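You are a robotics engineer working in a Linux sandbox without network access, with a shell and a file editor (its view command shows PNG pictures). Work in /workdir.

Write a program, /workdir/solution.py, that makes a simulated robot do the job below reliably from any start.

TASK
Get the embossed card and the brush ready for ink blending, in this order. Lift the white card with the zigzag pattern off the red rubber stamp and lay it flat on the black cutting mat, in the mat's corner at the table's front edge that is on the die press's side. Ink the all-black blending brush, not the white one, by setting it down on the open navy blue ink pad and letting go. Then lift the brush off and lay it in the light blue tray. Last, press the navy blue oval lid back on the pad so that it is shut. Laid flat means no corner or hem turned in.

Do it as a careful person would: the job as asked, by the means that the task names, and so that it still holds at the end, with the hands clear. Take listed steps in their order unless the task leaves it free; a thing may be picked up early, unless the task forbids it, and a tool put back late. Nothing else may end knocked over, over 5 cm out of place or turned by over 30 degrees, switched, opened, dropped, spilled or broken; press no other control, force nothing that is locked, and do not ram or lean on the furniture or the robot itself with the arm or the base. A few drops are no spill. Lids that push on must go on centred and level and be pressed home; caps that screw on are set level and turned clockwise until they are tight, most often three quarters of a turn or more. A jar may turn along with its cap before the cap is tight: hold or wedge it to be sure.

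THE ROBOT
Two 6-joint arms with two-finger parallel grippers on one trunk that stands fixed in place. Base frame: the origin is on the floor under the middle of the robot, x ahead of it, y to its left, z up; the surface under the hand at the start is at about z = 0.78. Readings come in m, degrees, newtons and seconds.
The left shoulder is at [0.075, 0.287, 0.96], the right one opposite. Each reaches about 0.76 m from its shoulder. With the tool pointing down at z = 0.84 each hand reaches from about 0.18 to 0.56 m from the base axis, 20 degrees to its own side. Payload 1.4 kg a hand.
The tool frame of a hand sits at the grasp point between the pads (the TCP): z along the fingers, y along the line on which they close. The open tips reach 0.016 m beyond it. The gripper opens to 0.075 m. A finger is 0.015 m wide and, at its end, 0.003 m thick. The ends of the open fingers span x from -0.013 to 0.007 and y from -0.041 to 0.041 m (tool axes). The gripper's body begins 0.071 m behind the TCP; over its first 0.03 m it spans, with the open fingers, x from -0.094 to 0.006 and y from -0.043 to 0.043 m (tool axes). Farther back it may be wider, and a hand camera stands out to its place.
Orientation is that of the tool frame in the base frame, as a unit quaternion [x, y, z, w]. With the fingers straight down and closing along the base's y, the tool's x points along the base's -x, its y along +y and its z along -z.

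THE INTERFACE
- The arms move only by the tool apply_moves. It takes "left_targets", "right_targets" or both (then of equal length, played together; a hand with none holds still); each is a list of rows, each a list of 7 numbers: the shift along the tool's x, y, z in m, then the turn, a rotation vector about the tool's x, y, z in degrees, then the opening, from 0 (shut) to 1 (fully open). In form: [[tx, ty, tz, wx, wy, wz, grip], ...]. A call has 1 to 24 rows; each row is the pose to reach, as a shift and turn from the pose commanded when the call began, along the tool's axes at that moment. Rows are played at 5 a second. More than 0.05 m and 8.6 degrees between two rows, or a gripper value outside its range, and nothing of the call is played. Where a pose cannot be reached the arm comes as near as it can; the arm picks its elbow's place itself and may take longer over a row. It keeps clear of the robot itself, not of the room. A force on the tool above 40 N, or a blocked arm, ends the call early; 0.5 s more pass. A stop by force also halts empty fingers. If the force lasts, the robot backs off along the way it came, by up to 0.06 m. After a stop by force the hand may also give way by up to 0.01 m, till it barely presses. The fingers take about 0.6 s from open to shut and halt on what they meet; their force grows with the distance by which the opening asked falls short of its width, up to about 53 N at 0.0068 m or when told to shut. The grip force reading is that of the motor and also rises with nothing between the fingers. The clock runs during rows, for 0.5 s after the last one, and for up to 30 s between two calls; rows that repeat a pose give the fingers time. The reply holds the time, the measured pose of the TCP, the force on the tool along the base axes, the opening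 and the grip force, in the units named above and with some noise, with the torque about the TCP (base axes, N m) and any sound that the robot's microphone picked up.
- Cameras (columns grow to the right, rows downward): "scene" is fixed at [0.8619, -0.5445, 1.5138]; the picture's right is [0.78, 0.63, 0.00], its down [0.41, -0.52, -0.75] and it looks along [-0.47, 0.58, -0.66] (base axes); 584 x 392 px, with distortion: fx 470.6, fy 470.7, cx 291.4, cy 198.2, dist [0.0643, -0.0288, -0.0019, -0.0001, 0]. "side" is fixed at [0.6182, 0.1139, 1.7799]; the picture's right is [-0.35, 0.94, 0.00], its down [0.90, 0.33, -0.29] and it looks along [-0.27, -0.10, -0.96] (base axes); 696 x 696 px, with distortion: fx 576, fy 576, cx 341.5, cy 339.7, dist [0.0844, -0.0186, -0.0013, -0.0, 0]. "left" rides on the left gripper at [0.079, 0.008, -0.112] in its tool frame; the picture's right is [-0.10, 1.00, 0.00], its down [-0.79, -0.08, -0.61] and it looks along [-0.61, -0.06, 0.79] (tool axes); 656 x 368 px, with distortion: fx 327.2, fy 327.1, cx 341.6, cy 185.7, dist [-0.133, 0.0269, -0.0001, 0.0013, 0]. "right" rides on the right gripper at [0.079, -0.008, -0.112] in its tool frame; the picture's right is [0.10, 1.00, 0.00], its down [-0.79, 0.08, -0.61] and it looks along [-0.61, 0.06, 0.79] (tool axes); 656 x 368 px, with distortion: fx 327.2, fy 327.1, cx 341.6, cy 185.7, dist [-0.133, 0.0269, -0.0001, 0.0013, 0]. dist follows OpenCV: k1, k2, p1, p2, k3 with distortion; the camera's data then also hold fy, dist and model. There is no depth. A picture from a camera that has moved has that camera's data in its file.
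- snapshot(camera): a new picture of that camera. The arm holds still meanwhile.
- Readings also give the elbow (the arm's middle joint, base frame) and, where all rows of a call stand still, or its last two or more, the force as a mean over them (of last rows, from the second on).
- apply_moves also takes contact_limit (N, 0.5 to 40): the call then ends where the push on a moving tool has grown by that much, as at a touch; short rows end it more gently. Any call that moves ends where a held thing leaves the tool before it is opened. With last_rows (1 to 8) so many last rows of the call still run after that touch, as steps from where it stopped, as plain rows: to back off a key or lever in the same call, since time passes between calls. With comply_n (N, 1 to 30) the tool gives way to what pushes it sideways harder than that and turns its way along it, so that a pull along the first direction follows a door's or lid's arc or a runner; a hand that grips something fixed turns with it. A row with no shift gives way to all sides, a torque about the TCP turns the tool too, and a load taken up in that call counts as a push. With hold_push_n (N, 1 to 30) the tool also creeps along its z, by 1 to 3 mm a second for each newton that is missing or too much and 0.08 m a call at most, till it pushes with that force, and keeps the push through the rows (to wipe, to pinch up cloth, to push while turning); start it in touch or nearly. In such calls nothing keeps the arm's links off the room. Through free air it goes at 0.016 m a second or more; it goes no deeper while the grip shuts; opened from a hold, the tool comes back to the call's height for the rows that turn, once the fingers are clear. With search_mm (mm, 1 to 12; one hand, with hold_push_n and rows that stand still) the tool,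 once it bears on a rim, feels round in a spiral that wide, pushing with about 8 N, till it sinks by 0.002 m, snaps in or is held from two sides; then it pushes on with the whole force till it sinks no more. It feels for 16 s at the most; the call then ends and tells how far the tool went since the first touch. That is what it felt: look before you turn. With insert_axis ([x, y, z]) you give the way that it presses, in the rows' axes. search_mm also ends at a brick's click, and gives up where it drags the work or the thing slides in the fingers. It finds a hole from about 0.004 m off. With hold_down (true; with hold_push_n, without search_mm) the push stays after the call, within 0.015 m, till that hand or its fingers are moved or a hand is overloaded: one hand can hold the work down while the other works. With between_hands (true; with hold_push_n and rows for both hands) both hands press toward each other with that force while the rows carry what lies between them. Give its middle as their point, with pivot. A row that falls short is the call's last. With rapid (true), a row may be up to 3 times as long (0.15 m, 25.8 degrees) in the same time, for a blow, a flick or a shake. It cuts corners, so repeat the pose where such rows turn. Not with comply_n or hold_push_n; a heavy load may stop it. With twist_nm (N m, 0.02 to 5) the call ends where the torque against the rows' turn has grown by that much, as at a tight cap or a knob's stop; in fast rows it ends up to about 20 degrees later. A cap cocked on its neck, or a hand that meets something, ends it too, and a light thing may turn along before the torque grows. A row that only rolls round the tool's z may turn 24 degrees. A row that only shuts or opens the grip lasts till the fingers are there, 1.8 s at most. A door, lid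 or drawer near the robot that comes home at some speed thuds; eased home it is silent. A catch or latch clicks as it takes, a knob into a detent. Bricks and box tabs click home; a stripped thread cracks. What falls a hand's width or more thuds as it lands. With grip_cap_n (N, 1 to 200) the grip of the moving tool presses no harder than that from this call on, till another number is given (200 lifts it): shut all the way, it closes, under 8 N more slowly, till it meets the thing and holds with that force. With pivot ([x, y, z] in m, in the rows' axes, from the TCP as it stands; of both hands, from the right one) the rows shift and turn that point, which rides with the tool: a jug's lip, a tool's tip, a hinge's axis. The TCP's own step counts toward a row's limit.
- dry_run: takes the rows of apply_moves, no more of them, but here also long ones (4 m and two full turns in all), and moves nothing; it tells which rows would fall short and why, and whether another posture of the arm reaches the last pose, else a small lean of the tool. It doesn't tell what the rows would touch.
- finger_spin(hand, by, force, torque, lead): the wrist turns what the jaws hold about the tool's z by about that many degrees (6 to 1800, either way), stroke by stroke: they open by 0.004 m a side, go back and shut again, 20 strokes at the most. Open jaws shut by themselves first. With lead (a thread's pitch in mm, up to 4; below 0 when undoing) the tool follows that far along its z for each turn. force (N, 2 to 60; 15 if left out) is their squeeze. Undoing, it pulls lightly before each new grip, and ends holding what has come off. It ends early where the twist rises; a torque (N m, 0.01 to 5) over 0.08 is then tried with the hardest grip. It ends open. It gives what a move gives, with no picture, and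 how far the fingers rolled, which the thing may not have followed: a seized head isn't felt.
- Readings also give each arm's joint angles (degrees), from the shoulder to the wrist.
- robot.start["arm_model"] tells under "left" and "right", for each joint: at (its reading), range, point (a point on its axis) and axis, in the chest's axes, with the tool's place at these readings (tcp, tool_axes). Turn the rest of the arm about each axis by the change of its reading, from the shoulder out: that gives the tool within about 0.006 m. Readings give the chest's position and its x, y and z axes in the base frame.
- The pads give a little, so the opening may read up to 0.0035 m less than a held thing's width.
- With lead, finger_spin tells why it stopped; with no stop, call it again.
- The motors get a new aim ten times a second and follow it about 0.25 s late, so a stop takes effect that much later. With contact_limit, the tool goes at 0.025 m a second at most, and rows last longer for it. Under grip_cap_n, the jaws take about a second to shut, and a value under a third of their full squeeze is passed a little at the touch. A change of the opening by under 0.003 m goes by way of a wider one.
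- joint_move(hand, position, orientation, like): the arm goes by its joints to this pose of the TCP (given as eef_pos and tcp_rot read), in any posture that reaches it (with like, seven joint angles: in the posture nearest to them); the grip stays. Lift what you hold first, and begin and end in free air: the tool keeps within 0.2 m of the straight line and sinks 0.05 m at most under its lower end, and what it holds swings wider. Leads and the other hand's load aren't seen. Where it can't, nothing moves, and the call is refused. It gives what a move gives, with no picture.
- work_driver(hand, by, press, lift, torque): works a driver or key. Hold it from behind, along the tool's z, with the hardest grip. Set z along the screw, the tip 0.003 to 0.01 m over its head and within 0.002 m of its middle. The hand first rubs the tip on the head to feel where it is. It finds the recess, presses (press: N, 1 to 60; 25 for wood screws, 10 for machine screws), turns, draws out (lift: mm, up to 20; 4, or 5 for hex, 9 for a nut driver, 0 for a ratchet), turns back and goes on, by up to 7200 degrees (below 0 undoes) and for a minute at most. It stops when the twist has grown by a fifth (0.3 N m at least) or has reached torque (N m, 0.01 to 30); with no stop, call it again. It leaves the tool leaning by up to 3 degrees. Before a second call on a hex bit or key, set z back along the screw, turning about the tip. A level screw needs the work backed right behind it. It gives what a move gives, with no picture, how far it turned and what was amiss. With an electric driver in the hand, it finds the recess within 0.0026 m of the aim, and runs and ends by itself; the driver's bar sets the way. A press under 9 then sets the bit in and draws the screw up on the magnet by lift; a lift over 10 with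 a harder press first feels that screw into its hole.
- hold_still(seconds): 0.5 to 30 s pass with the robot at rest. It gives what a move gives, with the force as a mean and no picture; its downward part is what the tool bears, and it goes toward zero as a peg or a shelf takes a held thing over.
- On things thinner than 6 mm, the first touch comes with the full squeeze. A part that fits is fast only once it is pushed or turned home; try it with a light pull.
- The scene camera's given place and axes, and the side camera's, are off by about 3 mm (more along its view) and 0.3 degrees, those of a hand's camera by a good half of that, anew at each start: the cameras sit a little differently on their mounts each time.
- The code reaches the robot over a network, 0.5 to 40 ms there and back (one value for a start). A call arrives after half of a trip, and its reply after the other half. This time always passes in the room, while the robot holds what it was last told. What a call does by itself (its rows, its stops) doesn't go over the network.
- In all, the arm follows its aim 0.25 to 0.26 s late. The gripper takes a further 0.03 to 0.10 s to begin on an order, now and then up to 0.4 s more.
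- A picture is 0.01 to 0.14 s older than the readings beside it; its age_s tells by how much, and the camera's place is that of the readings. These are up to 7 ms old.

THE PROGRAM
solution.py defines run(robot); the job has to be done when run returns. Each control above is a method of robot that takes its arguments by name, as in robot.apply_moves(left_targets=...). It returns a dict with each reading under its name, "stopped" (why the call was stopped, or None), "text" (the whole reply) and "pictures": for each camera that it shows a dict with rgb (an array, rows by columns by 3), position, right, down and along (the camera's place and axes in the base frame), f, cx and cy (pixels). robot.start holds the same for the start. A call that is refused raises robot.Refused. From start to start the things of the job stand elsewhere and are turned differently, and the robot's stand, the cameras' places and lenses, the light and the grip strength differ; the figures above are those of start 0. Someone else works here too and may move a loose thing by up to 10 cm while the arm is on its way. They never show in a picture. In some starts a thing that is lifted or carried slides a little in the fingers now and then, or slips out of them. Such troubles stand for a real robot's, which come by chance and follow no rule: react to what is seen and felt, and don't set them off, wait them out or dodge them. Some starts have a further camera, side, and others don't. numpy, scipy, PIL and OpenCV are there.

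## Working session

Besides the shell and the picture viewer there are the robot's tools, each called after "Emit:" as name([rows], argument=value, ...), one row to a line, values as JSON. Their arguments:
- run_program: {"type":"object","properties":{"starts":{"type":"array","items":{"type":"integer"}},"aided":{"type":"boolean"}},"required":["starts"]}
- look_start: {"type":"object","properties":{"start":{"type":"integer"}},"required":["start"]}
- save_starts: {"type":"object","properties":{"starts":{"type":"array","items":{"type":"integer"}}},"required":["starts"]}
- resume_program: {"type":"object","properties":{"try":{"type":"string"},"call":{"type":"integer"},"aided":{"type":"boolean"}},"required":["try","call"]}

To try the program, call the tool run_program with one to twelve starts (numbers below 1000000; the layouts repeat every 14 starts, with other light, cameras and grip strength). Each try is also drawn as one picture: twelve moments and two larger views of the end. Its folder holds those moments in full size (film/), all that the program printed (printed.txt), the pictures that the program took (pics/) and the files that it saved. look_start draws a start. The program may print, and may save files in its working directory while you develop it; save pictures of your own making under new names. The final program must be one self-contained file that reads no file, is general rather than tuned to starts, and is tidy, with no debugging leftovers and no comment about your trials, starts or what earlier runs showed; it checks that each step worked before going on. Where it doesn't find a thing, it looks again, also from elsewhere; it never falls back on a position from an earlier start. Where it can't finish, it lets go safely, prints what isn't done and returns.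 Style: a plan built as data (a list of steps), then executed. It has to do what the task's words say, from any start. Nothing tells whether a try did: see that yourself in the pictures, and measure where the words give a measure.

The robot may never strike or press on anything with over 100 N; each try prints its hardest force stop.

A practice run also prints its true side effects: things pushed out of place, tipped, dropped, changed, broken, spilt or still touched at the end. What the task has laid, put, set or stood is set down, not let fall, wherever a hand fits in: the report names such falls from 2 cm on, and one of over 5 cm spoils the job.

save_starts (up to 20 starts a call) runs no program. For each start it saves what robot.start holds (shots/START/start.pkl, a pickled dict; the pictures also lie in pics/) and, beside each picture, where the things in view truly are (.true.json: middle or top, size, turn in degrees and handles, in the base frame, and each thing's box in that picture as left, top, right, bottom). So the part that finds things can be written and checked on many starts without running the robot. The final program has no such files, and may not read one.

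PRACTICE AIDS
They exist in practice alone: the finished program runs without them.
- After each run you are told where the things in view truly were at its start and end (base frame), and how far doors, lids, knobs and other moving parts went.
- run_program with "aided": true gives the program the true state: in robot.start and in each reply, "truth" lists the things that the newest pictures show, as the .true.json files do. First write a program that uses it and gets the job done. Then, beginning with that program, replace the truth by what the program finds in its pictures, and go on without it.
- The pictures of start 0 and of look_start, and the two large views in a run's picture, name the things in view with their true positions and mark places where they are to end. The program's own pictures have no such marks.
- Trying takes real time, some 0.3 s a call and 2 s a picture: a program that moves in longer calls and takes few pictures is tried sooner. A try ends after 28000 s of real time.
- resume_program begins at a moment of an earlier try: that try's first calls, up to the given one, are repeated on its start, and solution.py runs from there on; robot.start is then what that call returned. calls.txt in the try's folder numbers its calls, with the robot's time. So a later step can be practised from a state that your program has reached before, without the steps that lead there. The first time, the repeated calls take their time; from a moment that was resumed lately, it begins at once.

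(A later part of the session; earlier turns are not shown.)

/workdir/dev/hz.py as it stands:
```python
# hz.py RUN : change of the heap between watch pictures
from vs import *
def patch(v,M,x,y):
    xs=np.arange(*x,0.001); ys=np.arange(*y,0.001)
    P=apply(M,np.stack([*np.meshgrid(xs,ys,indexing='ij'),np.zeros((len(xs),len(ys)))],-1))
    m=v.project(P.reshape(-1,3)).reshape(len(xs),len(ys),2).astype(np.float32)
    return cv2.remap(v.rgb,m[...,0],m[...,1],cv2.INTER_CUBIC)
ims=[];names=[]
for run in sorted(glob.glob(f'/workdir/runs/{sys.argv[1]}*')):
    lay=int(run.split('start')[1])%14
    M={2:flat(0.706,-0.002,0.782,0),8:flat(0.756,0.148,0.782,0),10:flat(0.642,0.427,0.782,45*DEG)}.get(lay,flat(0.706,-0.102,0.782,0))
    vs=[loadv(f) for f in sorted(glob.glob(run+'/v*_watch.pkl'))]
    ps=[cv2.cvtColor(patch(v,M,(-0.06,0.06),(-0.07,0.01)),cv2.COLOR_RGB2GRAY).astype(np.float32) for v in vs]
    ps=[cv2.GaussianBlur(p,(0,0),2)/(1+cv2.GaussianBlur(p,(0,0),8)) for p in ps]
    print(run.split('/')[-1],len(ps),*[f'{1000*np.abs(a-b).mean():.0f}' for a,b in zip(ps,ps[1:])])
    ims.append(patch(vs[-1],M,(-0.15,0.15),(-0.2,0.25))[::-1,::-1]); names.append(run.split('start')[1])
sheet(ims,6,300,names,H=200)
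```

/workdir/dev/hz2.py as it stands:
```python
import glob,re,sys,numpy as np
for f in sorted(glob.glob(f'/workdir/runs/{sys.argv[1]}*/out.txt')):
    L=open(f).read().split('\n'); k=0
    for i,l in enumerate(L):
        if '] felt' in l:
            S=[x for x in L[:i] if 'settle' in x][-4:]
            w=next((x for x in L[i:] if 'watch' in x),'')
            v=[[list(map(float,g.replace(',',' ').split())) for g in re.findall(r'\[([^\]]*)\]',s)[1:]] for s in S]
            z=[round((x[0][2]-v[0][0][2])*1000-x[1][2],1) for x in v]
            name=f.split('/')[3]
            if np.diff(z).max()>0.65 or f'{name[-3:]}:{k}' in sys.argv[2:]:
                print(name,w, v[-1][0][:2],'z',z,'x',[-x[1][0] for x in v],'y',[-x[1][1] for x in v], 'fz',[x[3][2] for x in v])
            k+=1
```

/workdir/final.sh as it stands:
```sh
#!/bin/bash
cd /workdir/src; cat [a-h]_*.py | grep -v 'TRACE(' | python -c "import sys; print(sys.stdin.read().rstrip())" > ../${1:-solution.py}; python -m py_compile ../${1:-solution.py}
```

Emit:
run_program(starts=[139,114,112,113,116,117,118,121,122,123,125,124], aided=true)

```text
start 139: the program ran to its end; ended at 478 s after 412 calls; force stops 0; side effects: none; picture: runs/054_start139/film.png
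truly, at the start (base frame, m): zigzag card middle [0.742, 0.069, 0.789], its own corners [[0.654, 0.069, 0.789], [0.72, -0.016, 0.788], [0.831, 0.07, 0.789], [0.764, 0.155, 0.789]], 100% lying open; near left corner of the cutting mat top [0.555, 0.105, 0.782], turned -90.0 degrees; blending brush middle [0.332, 0.039, 0.792], turned 176.0 degrees; ink pad middle [0.39, -0.067, 0.787], turned 116.0 degrees; powder tray top [0.289, -0.332, 0.783], turned -130.0 degrees; ink pad lid middle [0.26, -0.1, 0.786], turned -90.0 degrees; heat tool switch middle [0.517, -0.178, 0.838], slid to 0.0 (shut 0.0, open 0.01); powder tray middle [0.289, -0.332, 0.791], turned -130.0 degrees; heat tool middle [0.546, -0.122, 0.808], turned 62.0 degrees; heat tool stand middle [0.543, -0.129, 0.793], turned to -0.0 degrees (shut 0.0, open 80.0); clear press plate middle [0.485, 0.318, 0.781], turned -88.0 degrees; opal powder jar middle [0.675, -0.218, 0.799], turned -152.0 degrees
truly, at the end (base frame, m): zigzag card middle [0.745, 0.059, 0.789], its own corners [[0.746, -0.029, 0.788], [0.83, 0.038, 0.789], [0.743, 0.148, 0.789], [0.659, 0.08, 0.789]], 100% lying open; near left corner of the cutting mat top [0.555, 0.105, 0.782], turned -90.0 degrees; blending brush middle [0.332, 0.039, 0.792], turned 176.0 degrees; ink pad middle [0.39, -0.067, 0.787], turned 116.0 degrees; powder tray top [0.289, -0.332, 0.783], turned -130.0 degrees; powder tray middle [0.289, -0.332, 0.791], turned -130.0 degrees; heatproof tile middle [0.508, -0.505, 0.783], turned -90.0 degrees; clear press plate middle [0.485, 0.318, 0.781], turned -88.0 degrees; card offcut middle [0.54, 0.448, 0.78], its own corners [[0.491, 0.448, 0.78], [0.497, 0.425, 0.78], [0.589, 0.448, 0.78], [0.583, 0.471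, 0.78]], 100% lying open; ink pad lid middle [0.26, -0.1, 0.786], turned -90.0 degrees; heat tool cord middle [0.495, -0.691, 0.785]
truly, parts that move: heat tool switch slides from 0 (shut) to 10 (open) mm: 0 at the start, 0 to 0 on the way, 0 at the end; heat tool stand turns from 0 (shut) to 80 (open) degrees: -0 at the start, -0 to -0 on the way, -0 at the end; press bed slides from 0 (shut) to 270 (open) mm: 0 at the start, 0 to 0 on the way, 0 at the end; die press crank turns from 0 (shut) to 1432 (open) degrees: 0 at the start, 0 to 0 on the way, 0 at the end; press roller turns from 0 (shut) to 360 (open) degrees: 0 at the start, 0 to 0 on the way, 0 at the end
All done.

start 114: the program ran to its end; ended at 408 s after 363 calls; force stops 0; side effects: none; picture: runs/054_start114/film.png
truly, at the start (base frame, m): zigzag card middle [0.742, 0.169, 0.789], its own corners [[0.654, 0.169, 0.789], [0.72, 0.084, 0.788], [0.831, 0.17, 0.789], [0.764, 0.255, 0.789]], 100% lying open; near left corner of the cutting mat top [0.555, 0.205, 0.782], turned -90.0 degrees; blending brush middle [0.294, 0.164, 0.792], turned -35.0 degrees; ink pad middle [0.386, 0.015, 0.787], turned -161.0 degrees; powder tray top [0.272, -0.265, 0.783], turned -99.0 degrees; ink pad lid middle [0.26, 0.0, 0.786], turned -90.0 degrees; powder tray middle [0.272, -0.265, 0.791], turned -99.0 degrees; heat tool switch middle [0.517, -0.078, 0.838], slid to 0.0 (shut 0.0, open 0.01); heat tool middle [0.546, -0.022, 0.808], turned 62.0 degrees; heat tool stand middle [0.543, -0.029, 0.793], turned to -0.0 degrees (shut 0.0, open 80.0); clear press plate middle [0.485, 0.418, 0.781], turned -88.0 degrees
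truly, at the end (base frame, m): zigzag card middle [0.72, 0.159, 0.789], its own corners [[0.685, 0.078, 0.788], [0.79, 0.105, 0.788], [0.755, 0.24, 0.789], [0.651, 0.214, 0.789]], 100% lying open; near left corner of the cutting mat top [0.555, 0.205, 0.782], turned -90.0 degrees; blending brush middle [0.294, 0.164, 0.792], turned -35.0 degrees; ink pad middle [0.386, 0.015, 0.787], turned -161.0 degrees; powder tray top [0.272, -0.265, 0.783], turned -99.0 degrees; powder tray middle [0.272, -0.265, 0.791], turned -99.0 degrees; clear press plate middle [0.485, 0.418, 0.781], turned -88.0 degrees; heatproof tile middle [0.508, -0.405, 0.783], turned -90.0 degrees; heat tool cord middle [0.496, -0.591, 0.785]; card offcut middle [0.54, 0.548, 0.78], its own corners [[0.491, 0.548, 0.78], [0.497, 0.525, 0.78], [0.589, 0.548, 0.78], [0.583, 0.571, 0.78]], 100% lying open
truly, parts that move: heat tool switch slides from 0 (shut) to 10 (open) mm: 0 at the start, 0 to 0 on the way, 0 at the end; heat tool stand turns from 0 (shut) to 80 (open) degrees: -0 at the start, -0 to -0 on the way, -0 at the end; press bed slides from 0 (shut) to 270 (open) mm: 0 at the start, 0 to 0 on the way, 0 at the end
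All done.

start 112: the program ran to its end; ended at 397 s after 352 calls; force stops 0; side effects: none; picture: runs/054_start112/film.png
truly, at the start (base frame, m): zigzag card middle [0.742, 0.069, 0.789], its own corners [[0.654, 0.069, 0.789], [0.72, -0.016, 0.788], [0.831, 0.07, 0.789], [0.764, 0.155, 0.789]], 100% lying open; near left corner of the cutting mat top [0.555, 0.105, 0.782], turned -90.0 degrees; blending brush middle [0.287, 0.129, 0.792], turned 76.0 degrees; ink pad middle [0.389, -0.036, 0.787], turned -116.0 degrees; powder tray top [0.257, -0.319, 0.783], turned -98.0 degrees; ink pad lid middle [0.26, -0.1, 0.786], turned -90.0 degrees; heat tool switch middle [0.517, -0.178, 0.838], slid to 0.0 (shut 0.0, open 0.01); powder tray middle [0.257, -0.319, 0.791], turned -98.0 degrees; heat tool middle [0.546, -0.122, 0.808], turned 62.0 degrees; heat tool stand middle [0.543, -0.129, 0.793], turned to -0.0 degrees (shut 0.0, open 80.0); clear press plate middle [0.485, 0.318, 0.781], turned -88.0 degrees; opal powder jar middle [0.675, -0.218, 0.799], turned -152.0 degrees; graph paper middle [0.702, -0.128, 0.783], its own corners [[0.63, 0.024, 0.783], [0.574, -0.237, 0.783], [0.774, -0.28, 0.783], [0.83, -0.019, 0.783]], 100% lying open; cutting mat middle [0.706, -0.102, 0.781], turned -90.0 degrees
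truly, at the end (base frame, m): zigzag card middle [0.696, 0.076, 0.789], its own corners [[0.656, -0.003, 0.789], [0.762, 0.017, 0.789], [0.736, 0.155, 0.789], [0.63, 0.135, 0.789]], 100% lying open; near left corner of the cutting mat top [0.555, 0.105, 0.782], turned -90.0 degrees; blending brush middle [0.287, 0.129, 0.792], turned 76.0 degrees; ink pad middle [0.389, -0.036, 0.787], turned -116.0 degrees; powder tray top [0.257, -0.319, 0.783], turned -98.0 degrees; powder tray middle [0.257, -0.319, 0.791], turned -98.0 degrees; heatproof tile middle [0.508, -0.505, 0.783], turned -90.0 degrees; clear press plate middle [0.485, 0.318, 0.781], turned -88.0 degrees; card offcut middle [0.54, 0.448, 0.78], its own corners [[0.491, 0.448, 0.78], [0.497, 0.425, 0.78], [0.589, 0.448, 0.78], [0.583, 0.471, 0.78]], 100% lying open; ink pad lid middle [0.26, -0.1, 0.786], turned -90.0 degrees; heat tool cord middle [0.495, -0.691, 0.785]
truly, parts that move: heat tool switch slides from 0 (shut) to 10 (open) mm: 0 at the start, 0 to 0 on the way, 0 at the end; heat tool stand turns from 0 (shut) to 80 (open) degrees: -0 at the start, -0 to -0 on the way, -0 at the end; press bed slides from 0 (shut) to 270 (open) mm: 0 at the start, 0 to 0 on the way, 0 at the end; die press crank turns from 0 (shut) to 1432 (open) degrees: 0 at the start, 0 to 0 on the way, 0 at the end; press roller turns from 0 (shut) to 360 (open) degrees: 0 at the start, 0 to 0 on the way, 0 at the end
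All done.

start 113: the program ran to its end; ended at 493 s after 438 calls; force stops 0; side effects: none; picture: runs/054_start113/film.png
truly, at the start (base frame, m): zigzag card middle [0.742, 0.069, 0.789], its own corners [[0.654, 0.069, 0.789], [0.72, -0.016, 0.788], [0.831, 0.07, 0.789], [0.764, 0.155, 0.789]], 100% lying open; near left corner of the cutting mat top [0.555, 0.105, 0.782], turned -90.0 degrees; blending brush middle [0.245, 0.132, 0.792], turned -43.0 degrees; ink pad middle [0.401, -0.035, 0.787], turned 96.0 degrees; powder tray top [0.332, -0.323, 0.783], turned -167.0 degrees; ink pad lid middle [0.26, -0.1, 0.786], turned -90.0 degrees; powder tray middle [0.332, -0.323, 0.791], turned -167.0 degrees; heat tool switch middle [0.517, -0.178, 0.838], slid to 0.0 (shut 0.0, open 0.01); clear press plate middle [0.485, 0.318, 0.781], turned -88.0 degrees; heat tool middle [0.546, -0.122, 0.808], turned 62.0 degrees; heat tool stand middle [0.543, -0.129, 0.793], turned to -0.0 degrees (shut 0.0, open 80.0); card offcut middle [0.54, 0.448, 0.78], its own corners [[0.491, 0.448, 0.78], [0.497, 0.425, 0.78], [0.589, 0.448, 0.78], [0.583, 0.471, 0.78]], 100% lying open
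truly, at the end (base frame, m): zigzag card middle [0.76, 0.044, 0.788], its own corners [[0.694, -0.015, 0.785], [0.8, -0.034, 0.783], [0.826, 0.103, 0.791], [0.72, 0.123, 0.792]], 100% lying open; near left corner of the cutting mat top [0.555, 0.105, 0.782], turned -90.0 degrees; blending brush middle [0.245, 0.132, 0.792], turned -43.0 degrees; ink pad middle [0.401, -0.035, 0.787], turned 96.0 degrees; powder tray top [0.332, -0.323, 0.783], turned -167.0 degrees; powder tray middle [0.332, -0.323, 0.791], turned -167.0 degrees; heatproof tile middle [0.508, -0.505, 0.783], turned -90.0 degrees; clear press plate middle [0.485, 0.318, 0.781], turned -88.0 degrees; card offcut middle [0.54, 0.448, 0.78], its own corners [[0.491, 0.448, 0.78], [0.497, 0.425, 0.78], [0.589, 0.448, 0.78], [0.583, 0.471, 0.78]], 100% lying open; ink pad lid middle [0.26, -0.1, 0.786], turned -90.0 degrees; heat tool cord middle [0.495, -0.691, 0.785]
truly, parts that move: heat tool switch slides from 0 (shut) to 10 (open) mm: 0 at the start, 0 to 0 on the way, 0 at the end; heat tool stand turns from 0 (shut) to 80 (open) degrees: -0 at the start, -0 to -0 on the way, -0 at the end; press bed slides from 0 (shut) to 270 (open) mm: 0 at the start, 0 to 0 on the way, 0 at the end; die press crank turns from 0 (shut) to 1432 (open) degrees: 0 at the start, 0 to 0 on the way, 0 at the end
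All done.

start 116: the program ran to its end; ended at 449 s after 394 calls; force stops 0; side effects: none; picture: runs/054_start116/film.png
truly, at the start (base frame, m): zigzag card middle [0.742, 0.069, 0.789], its own corners [[0.654, 0.069, 0.789], [0.72, -0.016, 0.788], [0.831, 0.07, 0.789], [0.764, 0.155, 0.789]], 100% lying open; near left corner of the cutting mat top [0.555, 0.105, 0.782], turned -90.0 degrees; blending brush middle [0.377, 0.118, 0.792], turned -15.0 degrees; ink pad middle [0.379, -0.069, 0.787], turned -16.0 degrees; powder tray top [0.302, -0.375, 0.783], turned 159.0 degrees; ink pad lid middle [0.26, -0.1, 0.786], turned -90.0 degrees; heat tool switch middle [0.517, -0.178, 0.838], slid to 0.0 (shut 0.0, open 0.01); powder tray middle [0.302, -0.375, 0.791], turned 159.0 degrees; heat tool middle [0.546, -0.122, 0.808], turned 62.0 degrees; heat tool stand middle [0.543, -0.129, 0.793], turned to -0.0 degrees (shut 0.0, open 80.0); clear press plate middle [0.485, 0.318, 0.781], turned -88.0 degrees; opal powder jar middle [0.675, -0.218, 0.799], turned -152.0 degrees; card offcut middle [0.54, 0.448, 0.78], its own corners [[0.491, 0.448, 0.78], [0.497, 0.425, 0.78], [0.589, 0.448, 0.78], [0.583, 0.471, 0.78]], 100% lying open
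truly, at the end (base frame, m): zigzag card middle [0.751, 0.048, 0.788], its own corners [[0.748, -0.041, 0.786], [0.835, 0.022, 0.787], [0.754, 0.136, 0.789], [0.666, 0.073, 0.789]], 100% lying open; near left corner of the cutting mat top [0.555, 0.105, 0.782], turned -90.0 degrees; blending brush middle [0.377, 0.118, 0.792], turned -15.0 degrees; ink pad middle [0.379, -0.069, 0.787], turned -16.0 degrees; powder tray top [0.302, -0.375, 0.783], turned 159.0 degrees; powder tray middle [0.302, -0.375, 0.791], turned 159.0 degrees; clear press plate middle [0.485, 0.318, 0.781], turned -88.0 degrees; heatproof tile middle [0.508, -0.505, 0.783], turned -90.0 degrees; card offcut middle [0.54, 0.448, 0.78], its own corners [[0.491, 0.448, 0.78], [0.497, 0.425, 0.78], [0.589, 0.448, 0.78], [0.583, 0.471, 0.78]], 100% lying open; ink pad lid middle [0.26, -0.1, 0.786], turned -90.0 degrees; heat tool cord middle [0.495, -0.691, 0.785]
truly, parts that move: heat tool switch slides from 0 (shut) to 10 (open) mm: 0 at the start, 0 to 0 on the way, 0 at the end; heat tool stand turns from 0 (shut) to 80 (open) degrees: -0 at the start, -0 to -0 on the way, -0 at the end; die press crank turns from 0 (shut) to 1432 (open) degrees: 0 at the start, 0 to 0 on the way, 0 at the end; press bed slides from 0 (shut) to 270 (open) mm: 0 at the start, 0 to 0 on the way, 0 at the end
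All done.

start 117: the program ran to its end; ended at 421 s after 379 calls; force stops 0; side effects: none; picture: runs/054_start117/film.png
truly, at the start (base frame, m): zigzag card middle [0.742, 0.069, 0.789], its own corners [[0.654, 0.069, 0.789], [0.72, -0.016, 0.788], [0.831, 0.07, 0.789], [0.764, 0.155, 0.789]], 100% lying open; near left corner of the cutting mat top [0.555, 0.105, 0.782], turned -90.0 degrees; blending brush middle [0.317, 0.049, 0.792], turned -33.0 degrees; ink pad middle [0.384, -0.169, 0.787], turned -117.0 degrees; powder tray top [0.294, -0.399, 0.783], turned -52.0 degrees; ink pad lid middle [0.26, -0.1, 0.786], turned -90.0 degrees; heat tool switch middle [0.517, -0.178, 0.838], slid to 0.0 (shut 0.0, open 0.01); heat tool middle [0.546, -0.122, 0.808], turned 62.0 degrees; heat tool stand middle [0.543, -0.129, 0.793], turned to -0.0 degrees (shut 0.0, open 80.0); powder tray middle [0.294, -0.399, 0.791], turned -52.0 degrees; clear press plate middle [0.485, 0.318, 0.781], turned -88.0 degrees; opal powder jar middle [0.675, -0.218, 0.799], turned -152.0 degrees
truly, at the end (base frame, m): zigzag card middle [0.721, 0.066, 0.789], its own corners [[0.665, -0.002, 0.788], [0.773, -0.005, 0.788], [0.777, 0.135, 0.789], [0.669, 0.138, 0.789]], 100% lying open; near left corner of the cutting mat top [0.555, 0.105, 0.782], turned -90.0 degrees; blending brush middle [0.317, 0.049, 0.792], turned -33.0 degrees; ink pad middle [0.384, -0.169, 0.787], turned -117.0 degrees; powder tray top [0.294, -0.399, 0.783], turned -52.0 degrees; powder tray middle [0.294, -0.399, 0.791], turned -52.0 degrees; clear press plate middle [0.485, 0.318, 0.781], turned -88.0 degrees; heatproof tile middle [0.508, -0.505, 0.783],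 turned -90.0 degrees; card offcut middle [0.54, 0.448, 0.78], its own corners [[0.491, 0.448, 0.78], [0.497, 0.425, 0.78], [0.589, 0.448, 0.78], [0.583, 0.471, 0.78]], 100% lying open; ink pad lid middle [0.26, -0.1, 0.786], turned -90.0 degrees; heat tool cord middle [0.495, -0.691, 0.785]
truly, parts that move: heat tool switch slides from 0 (shut) to 10 (open) mm: 0 at the start, 0 to 0 on the way, 0 at the end; heat tool stand turns from 0 (shut) to 80 (open) degrees: -0 at the start, -0 to -0 on the way, -0 at the end; die press crank turns from 0 (shut) to 1432 (open) degrees: 0 at the start, 0 to 0 on the way, 0 at the end; press bed slides from 0 (shut) to 270 (open) mm: 0 at the start, 0 to 0 on the way, 0 at the end; press roller turns from 0 (shut) to 360 (open) degrees: 0 at the start, 0 to 0 on the way, 0 at the end
All done.

start 118: the program ran to its end; ended at 460 s after 412 calls; force stops 0; side effects: none; picture: runs/054_start118/film.png
truly, at the start (base frame, m): zigzag card middle [0.742, 0.069, 0.789], its own corners [[0.654, 0.069, 0.789], [0.72, -0.016, 0.788], [0.831, 0.07, 0.789], [0.764, 0.155, 0.789]], 100% lying open; near left corner of the cutting mat top [0.555, 0.105, 0.782], turned -90.0 degrees; blending brush middle [0.256, 0.149, 0.792], turned 39.0 degrees; ink pad middle [0.37, -0.126, 0.787], turned -96.0 degrees; powder tray top [0.298, -0.382, 0.783], turned 11.0 degrees; ink pad lid middle [0.26, -0.1, 0.786], turned -90.0 degrees; heat tool switch middle [0.517, -0.178, 0.838], slid to 0.0 (shut 0.0, open 0.01); powder tray middle [0.298, -0.382, 0.791], turned 11.0 degrees; heat tool middle [0.546, -0.122, 0.808], turned 62.0 degrees; heat tool stand middle [0.543, -0.129, 0.793], turned to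 -0.0 degrees (shut 0.0, open 80.0); clear press plate middle [0.485, 0.318, 0.781], turned -88.0 degrees; opal powder jar middle [0.675, -0.218, 0.799], turned -152.0 degrees; card offcut middle [0.54, 0.448, 0.78], its own corners [[0.491, 0.448, 0.78], [0.497, 0.425, 0.78], [0.589, 0.448, 0.78], [0.583, 0.471, 0.78]], 100% lying open
truly, at the end (base frame, m): zigzag card middle [0.744, 0.066, 0.789], its own corners [[0.699, -0.01, 0.788], [0.806, 0.003, 0.788], [0.789, 0.142, 0.789], [0.682, 0.129, 0.789]], 100% lying open; near left corner of the cutting mat top [0.555, 0.105, 0.782], turned -90.0 degrees; blending brush middle [0.256, 0.149, 0.792], turned 39.0 degrees; ink pad middle [0.37, -0.126, 0.787], turned -96.0 degrees; powder tray top [0.298, -0.382, 0.783], turned 11.0 degrees; powder tray middle [0.298, -0.382, 0.791], turned 11.0 degrees; clear press plate middle [0.485, 0.318, 0.781], turned -88.0 degrees; heatproof tile middle [0.508, -0.505, 0.783], turned -90.0 degrees; card offcut middle [0.54, 0.448, 0.78], its own corners [[0.491, 0.448, 0.78], [0.497, 0.425, 0.78], [0.589, 0.448, 0.78], [0.583, 0.471, 0.78]], 100% lying open; ink pad lid middle [0.26, -0.1, 0.786], turned -90.0 degrees; heat tool cord middle [0.495, -0.691, 0.785]
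truly, parts that move: heat tool switch slides from 0 (shut) to 10 (open) mm: 0 at the start, 0 to 0 on the way, 0 at the end; heat tool stand turns from 0 (shut) to 80 (open) degrees: -0 at the start, -0 to -0 on the way, -0 at the end; die press crank turns from 0 (shut) to 1432 (open) degrees: 0 at the start, 0 to 0 on the way, 0 at the end; press bed slides from 0 (shut) to 270 (open) mm: 0 at the start, 0 to 0 on the way, 0 at the end; press roller turns from 0 (shut) to 360 (open) degrees: 0 at the start, 0 to 0 on the way, 0 at the end
All done.

start 121: the program ran to its end; ended at 443 s after 391 calls; force stops 0; side effects: none; picture: runs/054_start121/film.png
truly, at the start (base frame, m): zigzag card middle [0.742, 0.069, 0.789], its own corners [[0.654, 0.069, 0.789], [0.72, -0.016, 0.788], [0.831, 0.07, 0.789], [0.764, 0.155, 0.789]], 100% lying open; near left corner of the cutting mat top [0.555, 0.105, 0.782], turned -90.0 degrees; blending brush middle [0.388, 0.194, 0.792], turned -177.0 degrees; ink pad middle [0.368, -0.088, 0.787], turned -162.0 degrees; powder tray top [0.314, -0.334, 0.783], turned 59.0 degrees; ink pad lid middle [0.26, -0.1, 0.786], turned -90.0 degrees; heat tool switch middle [0.517, -0.178, 0.838], slid to 0.0 (shut 0.0, open 0.01); powder tray middle [0.314, -0.334, 0.791], turned 59.0 degrees; heat tool middle [0.546, -0.122, 0.808], turned 62.0 degrees; heat tool stand middle [0.543, -0.129, 0.793], turned to -0.0 degrees (shut 0.0, open 80.0); clear press plate middle [0.485, 0.318, 0.781], turned -88.0 degrees; opal powder jar middle [0.675, -0.218, 0.799], turned -152.0 degrees; graph paper middle [0.702, -0.128, 0.783], its own corners [[0.63, 0.024, 0.783], [0.574, -0.237, 0.783], [0.774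, -0.28, 0.783], [0.83, -0.019, 0.783]], 100% lying open
truly, at the end (base frame, m): zigzag card middle [0.734, 0.059, 0.789], its own corners [[0.734, -0.03, 0.788], [0.82, 0.036, 0.789], [0.735, 0.147, 0.789], [0.649, 0.082, 0.789]], 100% lying open; near left corner of the cutting mat top [0.555, 0.105, 0.782], turned -90.0 degrees; blending brush middle [0.388, 0.194, 0.792], turned -177.0 degrees; ink pad middle [0.368, -0.088, 0.787], turned -162.0 degrees; powder tray top [0.314, -0.334, 0.783], turned 59.0 degrees; powder tray middle [0.314, -0.334, 0.791], turned 59.0 degrees; heatproof tile middle [0.508, -0.505, 0.783], turned -90.0 degrees; clear press plate middle [0.485, 0.318, 0.781], turned -88.0 degrees; card offcut middle [0.54, 0.448, 0.78], its own corners [[0.491, 0.448, 0.78], [0.497, 0.425, 0.78], [0.589, 0.448, 0.78], [0.583, 0.471, 0.78]], 100% lying open; ink pad lid middle [0.26, -0.1, 0.786], turned -90.0 degrees; heat tool cord middle [0.495, -0.691, 0.785]
truly, parts that move: heat tool switch slides from 0 (shut) to 10 (open) mm: 0 at the start, 0 to 0 on the way, 0 at the end; heat tool stand turns from 0 (shut) to 80 (open) degrees: -0 at the start, -0 to -0 on the way, -0 at the end; press bed slides from 0 (shut) to 270 (open) mm: 0 at the start, 0 to 0 on the way, 0 at the end; die press crank turns from 0 (shut) to 1432 (open) degrees: 0 at the start, 0 to 0 on the way, 0 at the end; press roller turns from 0 (shut) to 360 (open) degrees: 0 at the start, 0 to 0 on the way, 0 at the end
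All done.

start 122: the program ran to its end; ended at 495 s after 435 calls; force stops 0; side effects: none; picture: runs/054_start122/film.png
truly, at the start (base frame, m): zigzag card middle [0.547, 0.574, 0.789], its own corners [[0.484, 0.511, 0.789], [0.592, 0.498, 0.788], [0.609, 0.637, 0.789], [0.501, 0.65, 0.789]], 100% lying open; near left corner of the cutting mat top [0.389, 0.467, 0.782], turned -45.0 degrees; blending brush middle [0.279, 0.375, 0.792], turned -63.0 degrees; ink pad middle [0.382, 0.252, 0.787], turned -50.0 degrees; powder tray top [0.507, -0.076, 0.783], turned 71.0 degrees; powder tray middle [0.507, -0.076, 0.791], turned 71.0 degrees; heat tool middle [0.543, 0.3, 0.808], turned 107.0 degrees; heat tool stand middle [0.546, 0.293, 0.793], turned to -0.0 degrees (shut 0.0, open 80.0); heat tool switch middle [0.562, 0.24, 0.838], slid to 0.0 (shut 0.0, open 0.01); clear press plate middle [0.189, 0.568, 0.781], turned -43.0 degrees; ink pad lid middle [0.325, 0.113, 0.786], turned -45.0 degrees; rubber background stamp middle [0.499, 0.6, 0.785], turned -38.0 degrees; cutting mat middle [0.642, 0.427, 0.781], turned -45.0 degrees; die storage board middle [0.325, 0.696, 0.781], turned -47.0 degrees; lattice cover die middle [0.327, 0.697, 0.782], turned -49.0 degrees; graph paper middle [0.657, 0.406, 0.783], its own corners [[0.499, 0.463, 0.783], [0.644, 0.238, 0.783], [0.816, 0.349, 0.783], [0.671, 0.574, 0.783]], 100% lying open
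truly, at the end (base frame, m): zigzag card middle [0.587, 0.58, 0.788], its own corners [[0.636, 0.507, 0.783], [0.67, 0.609, 0.785], [0.537, 0.653, 0.792], [0.503, 0.551, 0.79]], 100% lying open; near left corner of the cutting mat top [0.389, 0.467, 0.782], turned -45.0 degrees; blending brush middle [0.279, 0.375, 0.792], turned -63.0 degrees; ink pad middle [0.382, 0.252, 0.787], turned -50.0 degrees; powder tray top [0.507, -0.076, 0.783], turned 71.0 degrees; clear press plate middle [0.189, 0.568, 0.781], turned -43.0 degrees; card offcut middle [0.136, 0.699, 0.78], its own corners [[0.101, 0.664, 0.78], [0.122, 0.652, 0.78], [0.171, 0.733, 0.78], [0.15, 0.746, 0.78]], 100% lying open; die storage board middle [0.325, 0.696, 0.781], turned -47.0 degrees; lattice cover die middle [0.327, 0.697, 0.782], turned -49.0 degrees; rubber background stamp middle [0.499, 0.601, 0.785], turned -38.0 degrees; die press crank middle [0.264, 0.853, 0.915], turned to 0.0 degrees (shut 0.0, open 1432.0); ink pad lid middle [0.325, 0.113, 0.786], turned -45.0 degrees; heat tool middle [0.543, 0.3, 0.808], turned 107.0 degrees; heat tool stand middle [0.546, 0.293, 0.793], turned to -0.0 degrees (shut 0.0, open 80.0); press bed middle [0.06, 0.866, 0.825], slid to 0.0 (shut 0.0, open 0.27)
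truly, parts that move: heat tool stand turns from 0 (shut) to 80 (open) degrees: -0 at the start, -0 to -0 on the way, -0 at the end; heat tool switch slides from 0 (shut) to 10 (open) mm: 0 at the start, 0 to 0 on the way, 0 at the end; die press crank turns from 0 (shut) to 1432 (open) degrees: 0 at the start, 0 to 0 on the way, 0 at the end; press bed slides from 0 (shut) to 270 (open) mm: 0 at the start, 0 to 0 on the way, 0 at the end
All done.

start 123: the program ran to its end; ended at 460 s after 408 calls; force stops 0; side effects: none; picture: runs/054_start123/film.png
truly, at the start (base frame, m): zigzag card middle [0.742, 0.069, 0.789], its own corners [[0.654, 0.069, 0.789], [0.72, -0.016, 0.788], [0.831, 0.07, 0.789], [0.764, 0.155, 0.789]], 100% lying open; near left corner of the cutting mat top [0.555, 0.105, 0.782], turned -90.0 degrees; blending brush middle [0.343, 0.177, 0.792], turned -162.0 degrees; ink pad middle [0.377, -0.055, 0.787], turned 120.0 degrees; powder tray top [0.346, -0.294, 0.783], turned -175.0 degrees; ink pad lid middle [0.26, -0.1, 0.786], turned -90.0 degrees; heat tool switch middle [0.517, -0.178, 0.838], slid to 0.0 (shut 0.0, open 0.01); powder tray middle [0.346, -0.294, 0.791], turned -175.0 degrees; heat tool middle [0.546, -0.122, 0.808], turned 62.0 degrees; heat tool stand middle [0.543, -0.129, 0.793], turned to -0.0 degrees (shut 0.0, open 80.0); clear press plate middle [0.485, 0.318, 0.781], turned -88.0 degrees; opal powder jar middle [0.675, -0.218, 0.799], turned -152.0 degrees; graph paper middle [0.702, -0.128, 0.783], its own corners [[0.63, 0.024, 0.783], [0.574, -0.237, 0.783], [0.774, -0.28, 0.783], [0.83, -0.019, 0.783]], 100% lying open; card offcut middle [0.54, 0.448, 0.78], its own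 corners [[0.491, 0.448, 0.78], [0.497, 0.425, 0.78], [0.589, 0.448, 0.78], [0.583, 0.471, 0.78]], 100% lying open; cutting mat middle [0.706, -0.102, 0.781], turned -90.0 degrees
truly, at the end (base frame, m): zigzag card middle [0.741, 0.062, 0.789], its own corners [[0.696, -0.014, 0.788], [0.803, -0.001, 0.788], [0.786, 0.138, 0.789], [0.679, 0.125, 0.789]], 100% lying open; near left corner of the cutting mat top [0.555, 0.105, 0.782], turned -90.0 degrees; blending brush middle [0.343, 0.177, 0.792], turned -162.0 degrees; ink pad middle [0.377, -0.055, 0.787], turned 120.0 degrees; powder tray top [0.346, -0.294, 0.783], turned -175.0 degrees; powder tray middle [0.346, -0.294, 0.791], turned -175.0 degrees; heatproof tile middle [0.508, -0.505, 0.783], turned -90.0 degrees; clear press plate middle [0.485, 0.318, 0.781], turned -88.0 degrees; card offcut middle [0.54, 0.448, 0.78], its own corners [[0.491, 0.448, 0.78], [0.497, 0.425, 0.78], [0.589, 0.448, 0.78], [0.583, 0.471, 0.78]], 100% lying open; ink pad lid middle [0.26, -0.1, 0.786], turned -90.0 degrees; heat tool cord middle [0.496, -0.691, 0.785]
truly, parts that move: heat tool switch slides from 0 (shut) to 10 (open) mm: 0 at the start, 0 to 0 on the way, 0 at the end; heat tool stand turns from 0 (shut) to 80 (open) degrees: -0 at the start, -0 to -0 on the way, -0 at the end; die press crank turns from 0 (shut) to 1432 (open) degrees: 0 at the start, 0 to 0 on the way, 0 at the end; press bed slides from 0 (shut) to 270 (open) mm: 0 at the start, 0 to 0 on the way, 0 at the end; press roller turns from 0 (shut) to 360 (open) degrees: 0 at the start, 0 to 0 on the way, 0 at the end
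All done.

start 125: the program ran to its end; ended at 441 s after 390 calls; force stops 0; side effects: none; picture: runs/054_start125/film.png
truly, at the start (base frame, m): zigzag card middle [0.742, 0.069, 0.789], its own corners [[0.654, 0.069, 0.789], [0.72, -0.016, 0.788], [0.831, 0.07, 0.789], [0.764, 0.155, 0.789]], 100% lying open; near left corner of the cutting mat top [0.555, 0.105, 0.782], turned -90.0 degrees; blending brush middle [0.332, 0.039, 0.792], turned 176.0 degrees; ink pad middle [0.39, -0.067, 0.787], turned 116.0 degrees; powder tray top [0.289, -0.332, 0.783], turned -130.0 degrees; ink pad lid middle [0.26, -0.1, 0.786], turned -90.0 degrees; heat tool switch middle [0.517, -0.178, 0.838], slid to 0.0 (shut 0.0, open 0.01); powder tray middle [0.289, -0.332, 0.791], turned -130.0 degrees; heat tool middle [0.546, -0.122, 0.808], turned 62.0 degrees; heat tool stand middle [0.543, -0.129, 0.793], turned to -0.0 degrees (shut 0.0, open 80.0); clear press plate middle [0.485, 0.318, 0.781], turned -88.0 degrees; opal powder jar middle [0.675, -0.218, 0.799], turned -152.0 degrees
truly, at the end (base frame, m): zigzag card middle [0.734, 0.064, 0.789], its own corners [[0.716, -0.023, 0.788], [0.813, 0.024, 0.788], [0.753, 0.15, 0.789], [0.655, 0.103, 0.789]], 100% lying open; near left corner of the cutting mat top [0.555, 0.105, 0.782], turned -90.0 degrees; blending brush middle [0.332, 0.039, 0.792], turned 176.0 degrees; ink pad middle [0.39, -0.067, 0.787], turned 116.0 degrees; powder tray top [0.289, -0.332, 0.783], turned -130.0 degrees; powder tray middle [0.289, -0.332, 0.791], turned -130.0 degrees; heatproof tile middle [0.508, -0.505, 0.783], turned -90.0 degrees; clear press plate middle [0.485, 0.318, 0.781], turned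 -88.0 degrees; card offcut middle [0.54, 0.448, 0.78], its own corners [[0.491, 0.448, 0.78], [0.497, 0.425, 0.78], [0.589, 0.448, 0.78], [0.583, 0.471, 0.78]], 100% lying open; ink pad lid middle [0.26, -0.1, 0.786], turned -90.0 degrees; heat tool cord middle [0.495, -0.691, 0.785]
truly, parts that move: heat tool switch slides from 0 (shut) to 10 (open) mm: 0 at the start, 0 to 0 on the way, 0 at the end; heat tool stand turns from 0 (shut) to 80 (open) degrees: -0 at the start, -0 to -0 on the way, -0 at the end; press bed slides from 0 (shut) to 270 (open) mm: 0 at the start, 0 to 0 on the way, 0 at the end; die press crank turns from 0 (shut) to 1432 (open) degrees: 0 at the start, 0 to 0 on the way, 0 at the end; press roller turns from 0 (shut) to 360 (open) degrees: 0 at the start, 0 to 0 on the way, 0 at the end
All done.

start 124: the program ran to its end; ended at 481 s after 430 calls; force stops 0; side effects: none; picture: runs/054_start124/film.png
truly, at the start (base frame, m): zigzag card middle [0.742, 0.119, 0.789], its own corners [[0.654, 0.119, 0.789], [0.72, 0.034, 0.788], [0.831, 0.12, 0.789], [0.764, 0.205, 0.789]], 100% lying open; near left corner of the cutting mat top [0.555, 0.155, 0.782], turned -90.0 degrees; blending brush middle [0.369, 0.222, 0.792], turned -17.0 degrees; ink pad middle [0.355, 0.01, 0.787], turned 79.0 degrees; powder tray top [0.27, -0.241, 0.783], turned -69.0 degrees; ink pad lid middle [0.26, -0.05, 0.786], turned -90.0 degrees; powder tray middle [0.27, -0.241, 0.791], turned -69.0 degrees; heat tool switch middle [0.517, -0.128, 0.838], slid to 0.0 (shut 0.0, open 0.01); clear press plate middle [0.485, 0.368, 0.781], turned -88.0 degrees; heat tool middle [0.546, -0.072, 0.808], turned 62.0 degrees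; heat tool stand middle [0.543, -0.079, 0.793], turned to -0.0 degrees (shut 0.0, open 80.0); card offcut middle [0.54, 0.498, 0.78], its own corners [[0.491, 0.498, 0.78], [0.497, 0.475, 0.78], [0.589, 0.498, 0.78], [0.583, 0.521, 0.78]], 100% lying open; die storage board middle [0.672, 0.362, 0.781], turned -92.0 degrees; lattice cover die middle [0.674, 0.362, 0.782], turned -94.0 degrees
truly, at the end (base frame, m): zigzag card middle [0.765, 0.103, 0.788], its own corners [[0.77, 0.015, 0.787], [0.852, 0.086, 0.788], [0.76, 0.192, 0.789], [0.678, 0.121, 0.789]], 100% lying open; near left corner of the cutting mat top [0.555, 0.155, 0.782], turned -90.0 degrees; blending brush middle [0.369, 0.222, 0.792], turned -17.0 degrees; ink pad middle [0.355, 0.01, 0.787], turned 79.0 degrees; powder tray top [0.27, -0.241, 0.783], turned -69.0 degrees; powder tray middle [0.27, -0.241, 0.791], turned -69.0 degrees; clear press plate middle [0.485, 0.368, 0.781], turned -88.0 degrees; heatproof tile middle [0.508, -0.455, 0.783], turned -90.0 degrees; card offcut middle [0.54, 0.498, 0.78], its own corners [[0.491, 0.498, 0.78], [0.497, 0.475, 0.78], [0.589, 0.498, 0.78], [0.583, 0.521, 0.78]], 100% lying open; heat tool cord middle [0.495, -0.641, 0.785]
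truly, parts that move: heat tool switch slides from 0 (shut) to 10 (open) mm: 0 at the start, 0 to 0 on the way, 0 at the end; heat tool stand turns from 0 (shut) to 80 (open) degrees: -0 at the start, -0 to -0 on the way, -0 at the end; press bed slides from 0 (shut) to 270 (open) mm: 0 at the start, 0 to 0 on the way, 0 at the end; die press crank turns from 0 (shut) to 1432 (open) degrees: 0 at the start, 0 to 0 on the way, 0 at the end
All done.
```

```bash
cd /workdir; cp dev/final_042.py solution.py; cd dev; python hz.py 054; python hz2.py 054 | cut -c1-130; for f in ../runs/054*/out.txt; do echo $f $(grep -c felt $f) $(grep '] height' $f | cut -d' ' -f3) $(grep '] pull' $f | cut -d' ' -f5 | sort | uniq -c) $(grep '] felt' $f | awk '{v=$3*1000; if(NR==1||v<a)a=v; if(NR==1||v>b)b=v} END{printf "felt %.1f..%.1f",a,b}'); done
```

```text
054_start112 23 4 2 2 2 2 2 2 2 2 2 2 2 2 2 2 2 2 2 2 2 2 2
054_start113 23 6 5 5 5 5 5 5 5 5 5 5 5 5 5 5 5 5 5 5 10 5 6
054_start114 23 2 2 1 2 2 2 2 2 2 2 2 1 1 2 2 1 2 1 2 2 1 1
054_start116 23 4 3 3 2 3 2 3 3 2 3 3 3 3 3 3 3 3 3 3 2 3 7
054_start117 23 5 3 3 3 3 3 3 3 3 3 3 3 3 3 3 3 3 3 3 3 3 3
054_start118 23 6 4 4 3 3 4 3 3 3 3 4 4 4 3 4 3 3 3 4 3 4 4
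054_start121 23 8 7 7 7 7 8 8 8 7 7 8 7 7 7 8 8 8 7 7 7 7 7
054_start122 23 8 6 7 7 7 7 6 7 7 7 7 7 7 6 6 9 6 6 8 7 6 7
054_start123 23 6 3 3 3 3 3 3 3 3 3 3 4 3 3 3 3 3 3 3 3 3 3
054_start124 23 3 2 2 2 2 2 2 2 2 2 2 2 2 2 2 2 2 2 2 2 2 2
054_start125 23 6 3 4 4 4 4 3 3 3 3 4 3 3 3 3 4 3 3 3 3 3 3
054_start139 23 6 3 3 3 3 3 3 3 3 3 3 3 3 3 3 35 7 7 5 5 4 3
054_start113 [343] watch 8 pull 0.789 [0.742, 0.0664] z [-0.8, -1.4, -1.9, -1.0] x [-0.2, 0.6, 0.4, 1.1] y [-0.4, -0.5, -0.6, -0.5
054_start114 [318] watch 9 pull 0.789 [0.6911, 0.1878] z [0.7, 0.3, 1.8, 0.5] x [-0.4, 1.2, 1.9, 1.5] y [-0.4, -0.6, -0.4, -0.4] f
054_start117 [37] watch 0 pull 0.789 [0.7045, 0.0776] z [0.8, 0.9, 1.7, 1.1] x [0.4, 1.7, 1.6, 1.3] y [0.3, -0.0, -0.7, -0.4] fz [
054_start118 [178] watch 4 pull 0.789 [0.7228, 0.0854] z [-3.2, -3.6, -4.1, -3.3] x [-2.6, 0.0, 1.0, 1.2] y [0.7, -0.0, -0.3, -0.4
054_start122 [291] watch 7 pull 0.789 [0.5415, 0.5675] z [7.1, 7.8, 8.1, 7.9] x [3.2, 3.0, 1.9, 2.0] y [1.7, 1.5, 0.7, 0.8] fz [3.
054_start122 [331] watch 8 pull 0.789 [0.5501, 0.5747] z [6.8, 7.6, 7.6, 7.6] x [2.8, 2.8, 2.2, 1.9] y [1.1, 1.1, 1.1, 1.0] fz [4.
054_start123 [317] watch 8 pull 0.789 [0.7208, 0.0809] z [0.5, -0.8, 0.1, -0.0] x [-1.3, -0.5, 0.2, 0.2] y [-0.0, -0.3, -0.4, -0.4
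054_start123 [405] watch 10 push 0.789 [0.687, 0.0876] z [-2.0, -1.1, -0.9, -0.8] x [-1.0, 1.2, 1.3, 1.3] y [1.2, 0.7, 0.7, 0.1] f
054_start124 [369] watch 9 pull 0.789 [0.7319, 0.1181] z [-1.8, -3.5, -3.5, -2.7] x [-0.2, 1.4, 1.8, 2.1] y [0.4, -0.0, -0.3, -0.3
054_start125 [292] watch 7 push 0.789 [0.6848, 0.0909] z [-0.6, -1.0, -1.2, -0.5] x [0.4, 1.5, 1.7, 2.1] y [0.7, 0.6, 0.5, 0.4] fz
054_start139 [184] watch 4 pull 0.789 [0.7285, 0.0754] z [0.2, -0.2, 0.8, -0.4] x [0.5, 1.7, 1.8, 1.6] y [0.9, 0.6, 0.8, 0.3] fz [
054_start139 [289] watch 7 pull 0.789 [0.7208, 0.067] z [0.2, 1.6, -0.2, -0.2] x [-0.1, 2.0, 1.6, 1.6] y [0.2, -1.0, -0.6, -0.6] f
../runs/054_start112/out.txt 22 0.789 0.789 0.789 0.789 0.789 0.789 0.789 0.789 0.789 0.789 0.789 11 24.0 felt 1.7..2.5
../runs/054_start113/out.txt 22 0.789 0.789 0.789 0.789 0.789 0.789 0.789 0.789 0.789 0.789 0.792 11 24.0 felt -3.1..4.1
../runs/054_start114/out.txt 22 0.789 0.789 0.789 0.789 0.789 0.789 0.789 0.789 0.789 0.789 0.789 11 24.0 felt -0.1..0.7
../runs/054_start116/out.txt 22 0.789 0.789 0.789 0.789 0.789 0.789 0.789 0.789 0.789 0.789 0.789 11 24.0 felt 3.0..3.9
../runs/054_start117/out.txt 22 0.789 0.789 0.789 0.789 0.789 0.789 0.789 0.789 0.789 0.789 0.789 11 24.0 felt 1.1..1.9
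../runs/054_start118/out.txt 22 0.789 0.789 0.789 0.789 0.789 0.789 0.789 0.789 0.789 0.789 0.789 11 24.0 felt -4.2..-3.1
../runs/054_start121/out.txt 22 0.789 0.789 0.789 0.789 0.789 0.789 0.789 0.789 0.789 0.789 0.789 11 24.0 felt 2.0..3.1
../runs/054_start122/out.txt 22 0.789 0.789 0.789 0.789 0.789 0.789 0.789 0.79 0.792 0.792 0.792 11 24.0 felt 0.9..7.9
../runs/054_start123/out.txt 22 0.789 0.789 0.789 0.789 0.789 0.789 0.789 0.789 0.789 0.789 0.789 11 24.0 felt -1.1..0.0
../runs/054_start124/out.txt 22 0.789 0.789 0.789 0.789 0.789 0.789 0.789 0.789 0.789 0.789 0.789 11 24.0 felt -3.5..-2.4
../runs/054_start125/out.txt 22 0.789 0.789 0.789 0.789 0.789 0.789 0.789 0.789 0.789 0.789 0.789 11 24.0 felt -1.3..-0.4
../runs/054_start139/out.txt 22 0.789 0.789 0.789 0.789 0.789 0.789 0.789 0.789 0.789 0.789 0.789 11 24.0 felt -0.8..-0.0
```

View /workdir/dev/t.png

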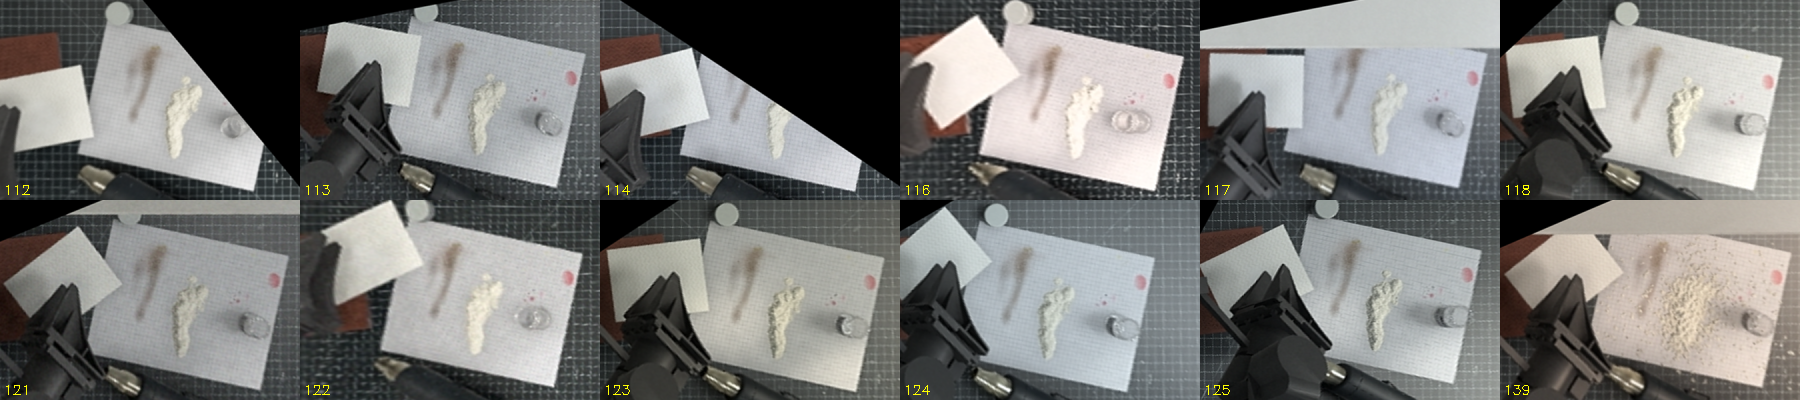

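```bash
cd /workdir; ./final.sh; python dev/lint.py solution.py; diff solution.py dev/final_042.py; awk 'length>100' solution.py | wc -l; cp solution.py dev/final_055.py
```

```text
undefined set()
1206c1206
< PULL_OPENING, SLIDING_OPENING = 0.025, 0.045
---
> SLIDING_OPENING = 0.045
1292,1295c1292
<     """Draw the card along with one fingertip, set down ahead of its middle so that it trails.
< 
<     A finger that lies flat digs in least, and has room where it comes from the mat's free corner.
<     """
---
>     """Draw the card along with one fingertip, set down ahead of its middle so that it trails."""
1297,1299c1294
<     roll = bench.press_side * np.pi / 2
<     from_corner = yaw_of(bench.places[MAT]) - bench.press_side * 45 * DEG
<     for ahead in (0.026, 0.042):
---
>     for ahead, slope, margin in product((0.026, 0.042), (40, 33, 27), (4, 0)):
1301,1307c1296,1300
<         leans = [(from_corner, SCOOP_SLOPE)]
<         leans += [(arm.heading(touch), slope * DEG) for slope in (40, 33, 27)]
<         for (heading, slope), margin in product(leans, (4 * DEG, 0)):
<             start = sideways(flat(*touch, heading), roll, slope, PULL_OPENING, z=touch[2] + 0.001)
<             if arm.reaches(start, shift(z=0.03) @ start, shift(*pull) @ start, margin=margin):
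<                 arm.opening, bench.places[CARD] = PULL_OPENING, shift(*pull) @ card
<                 return stroke(arm, start, shift(*pull) @ start)
---
>         lip, roll = flat(*touch, arm.heading(touch)), bench.press_side * np.pi / 2
>         start = sideways(lip, roll, slope * DEG, 0.02, z=card[2, 3] + 0.001)
>         if arm.reaches(start, shift(z=0.03) @ start, shift(*pull) @ start, margin=margin * DEG):
>             arm.opening, bench.places[CARD] = 0.02, shift(*pull) @ card
>             return stroke(arm, start, shift(*pull) @ start)
0
```

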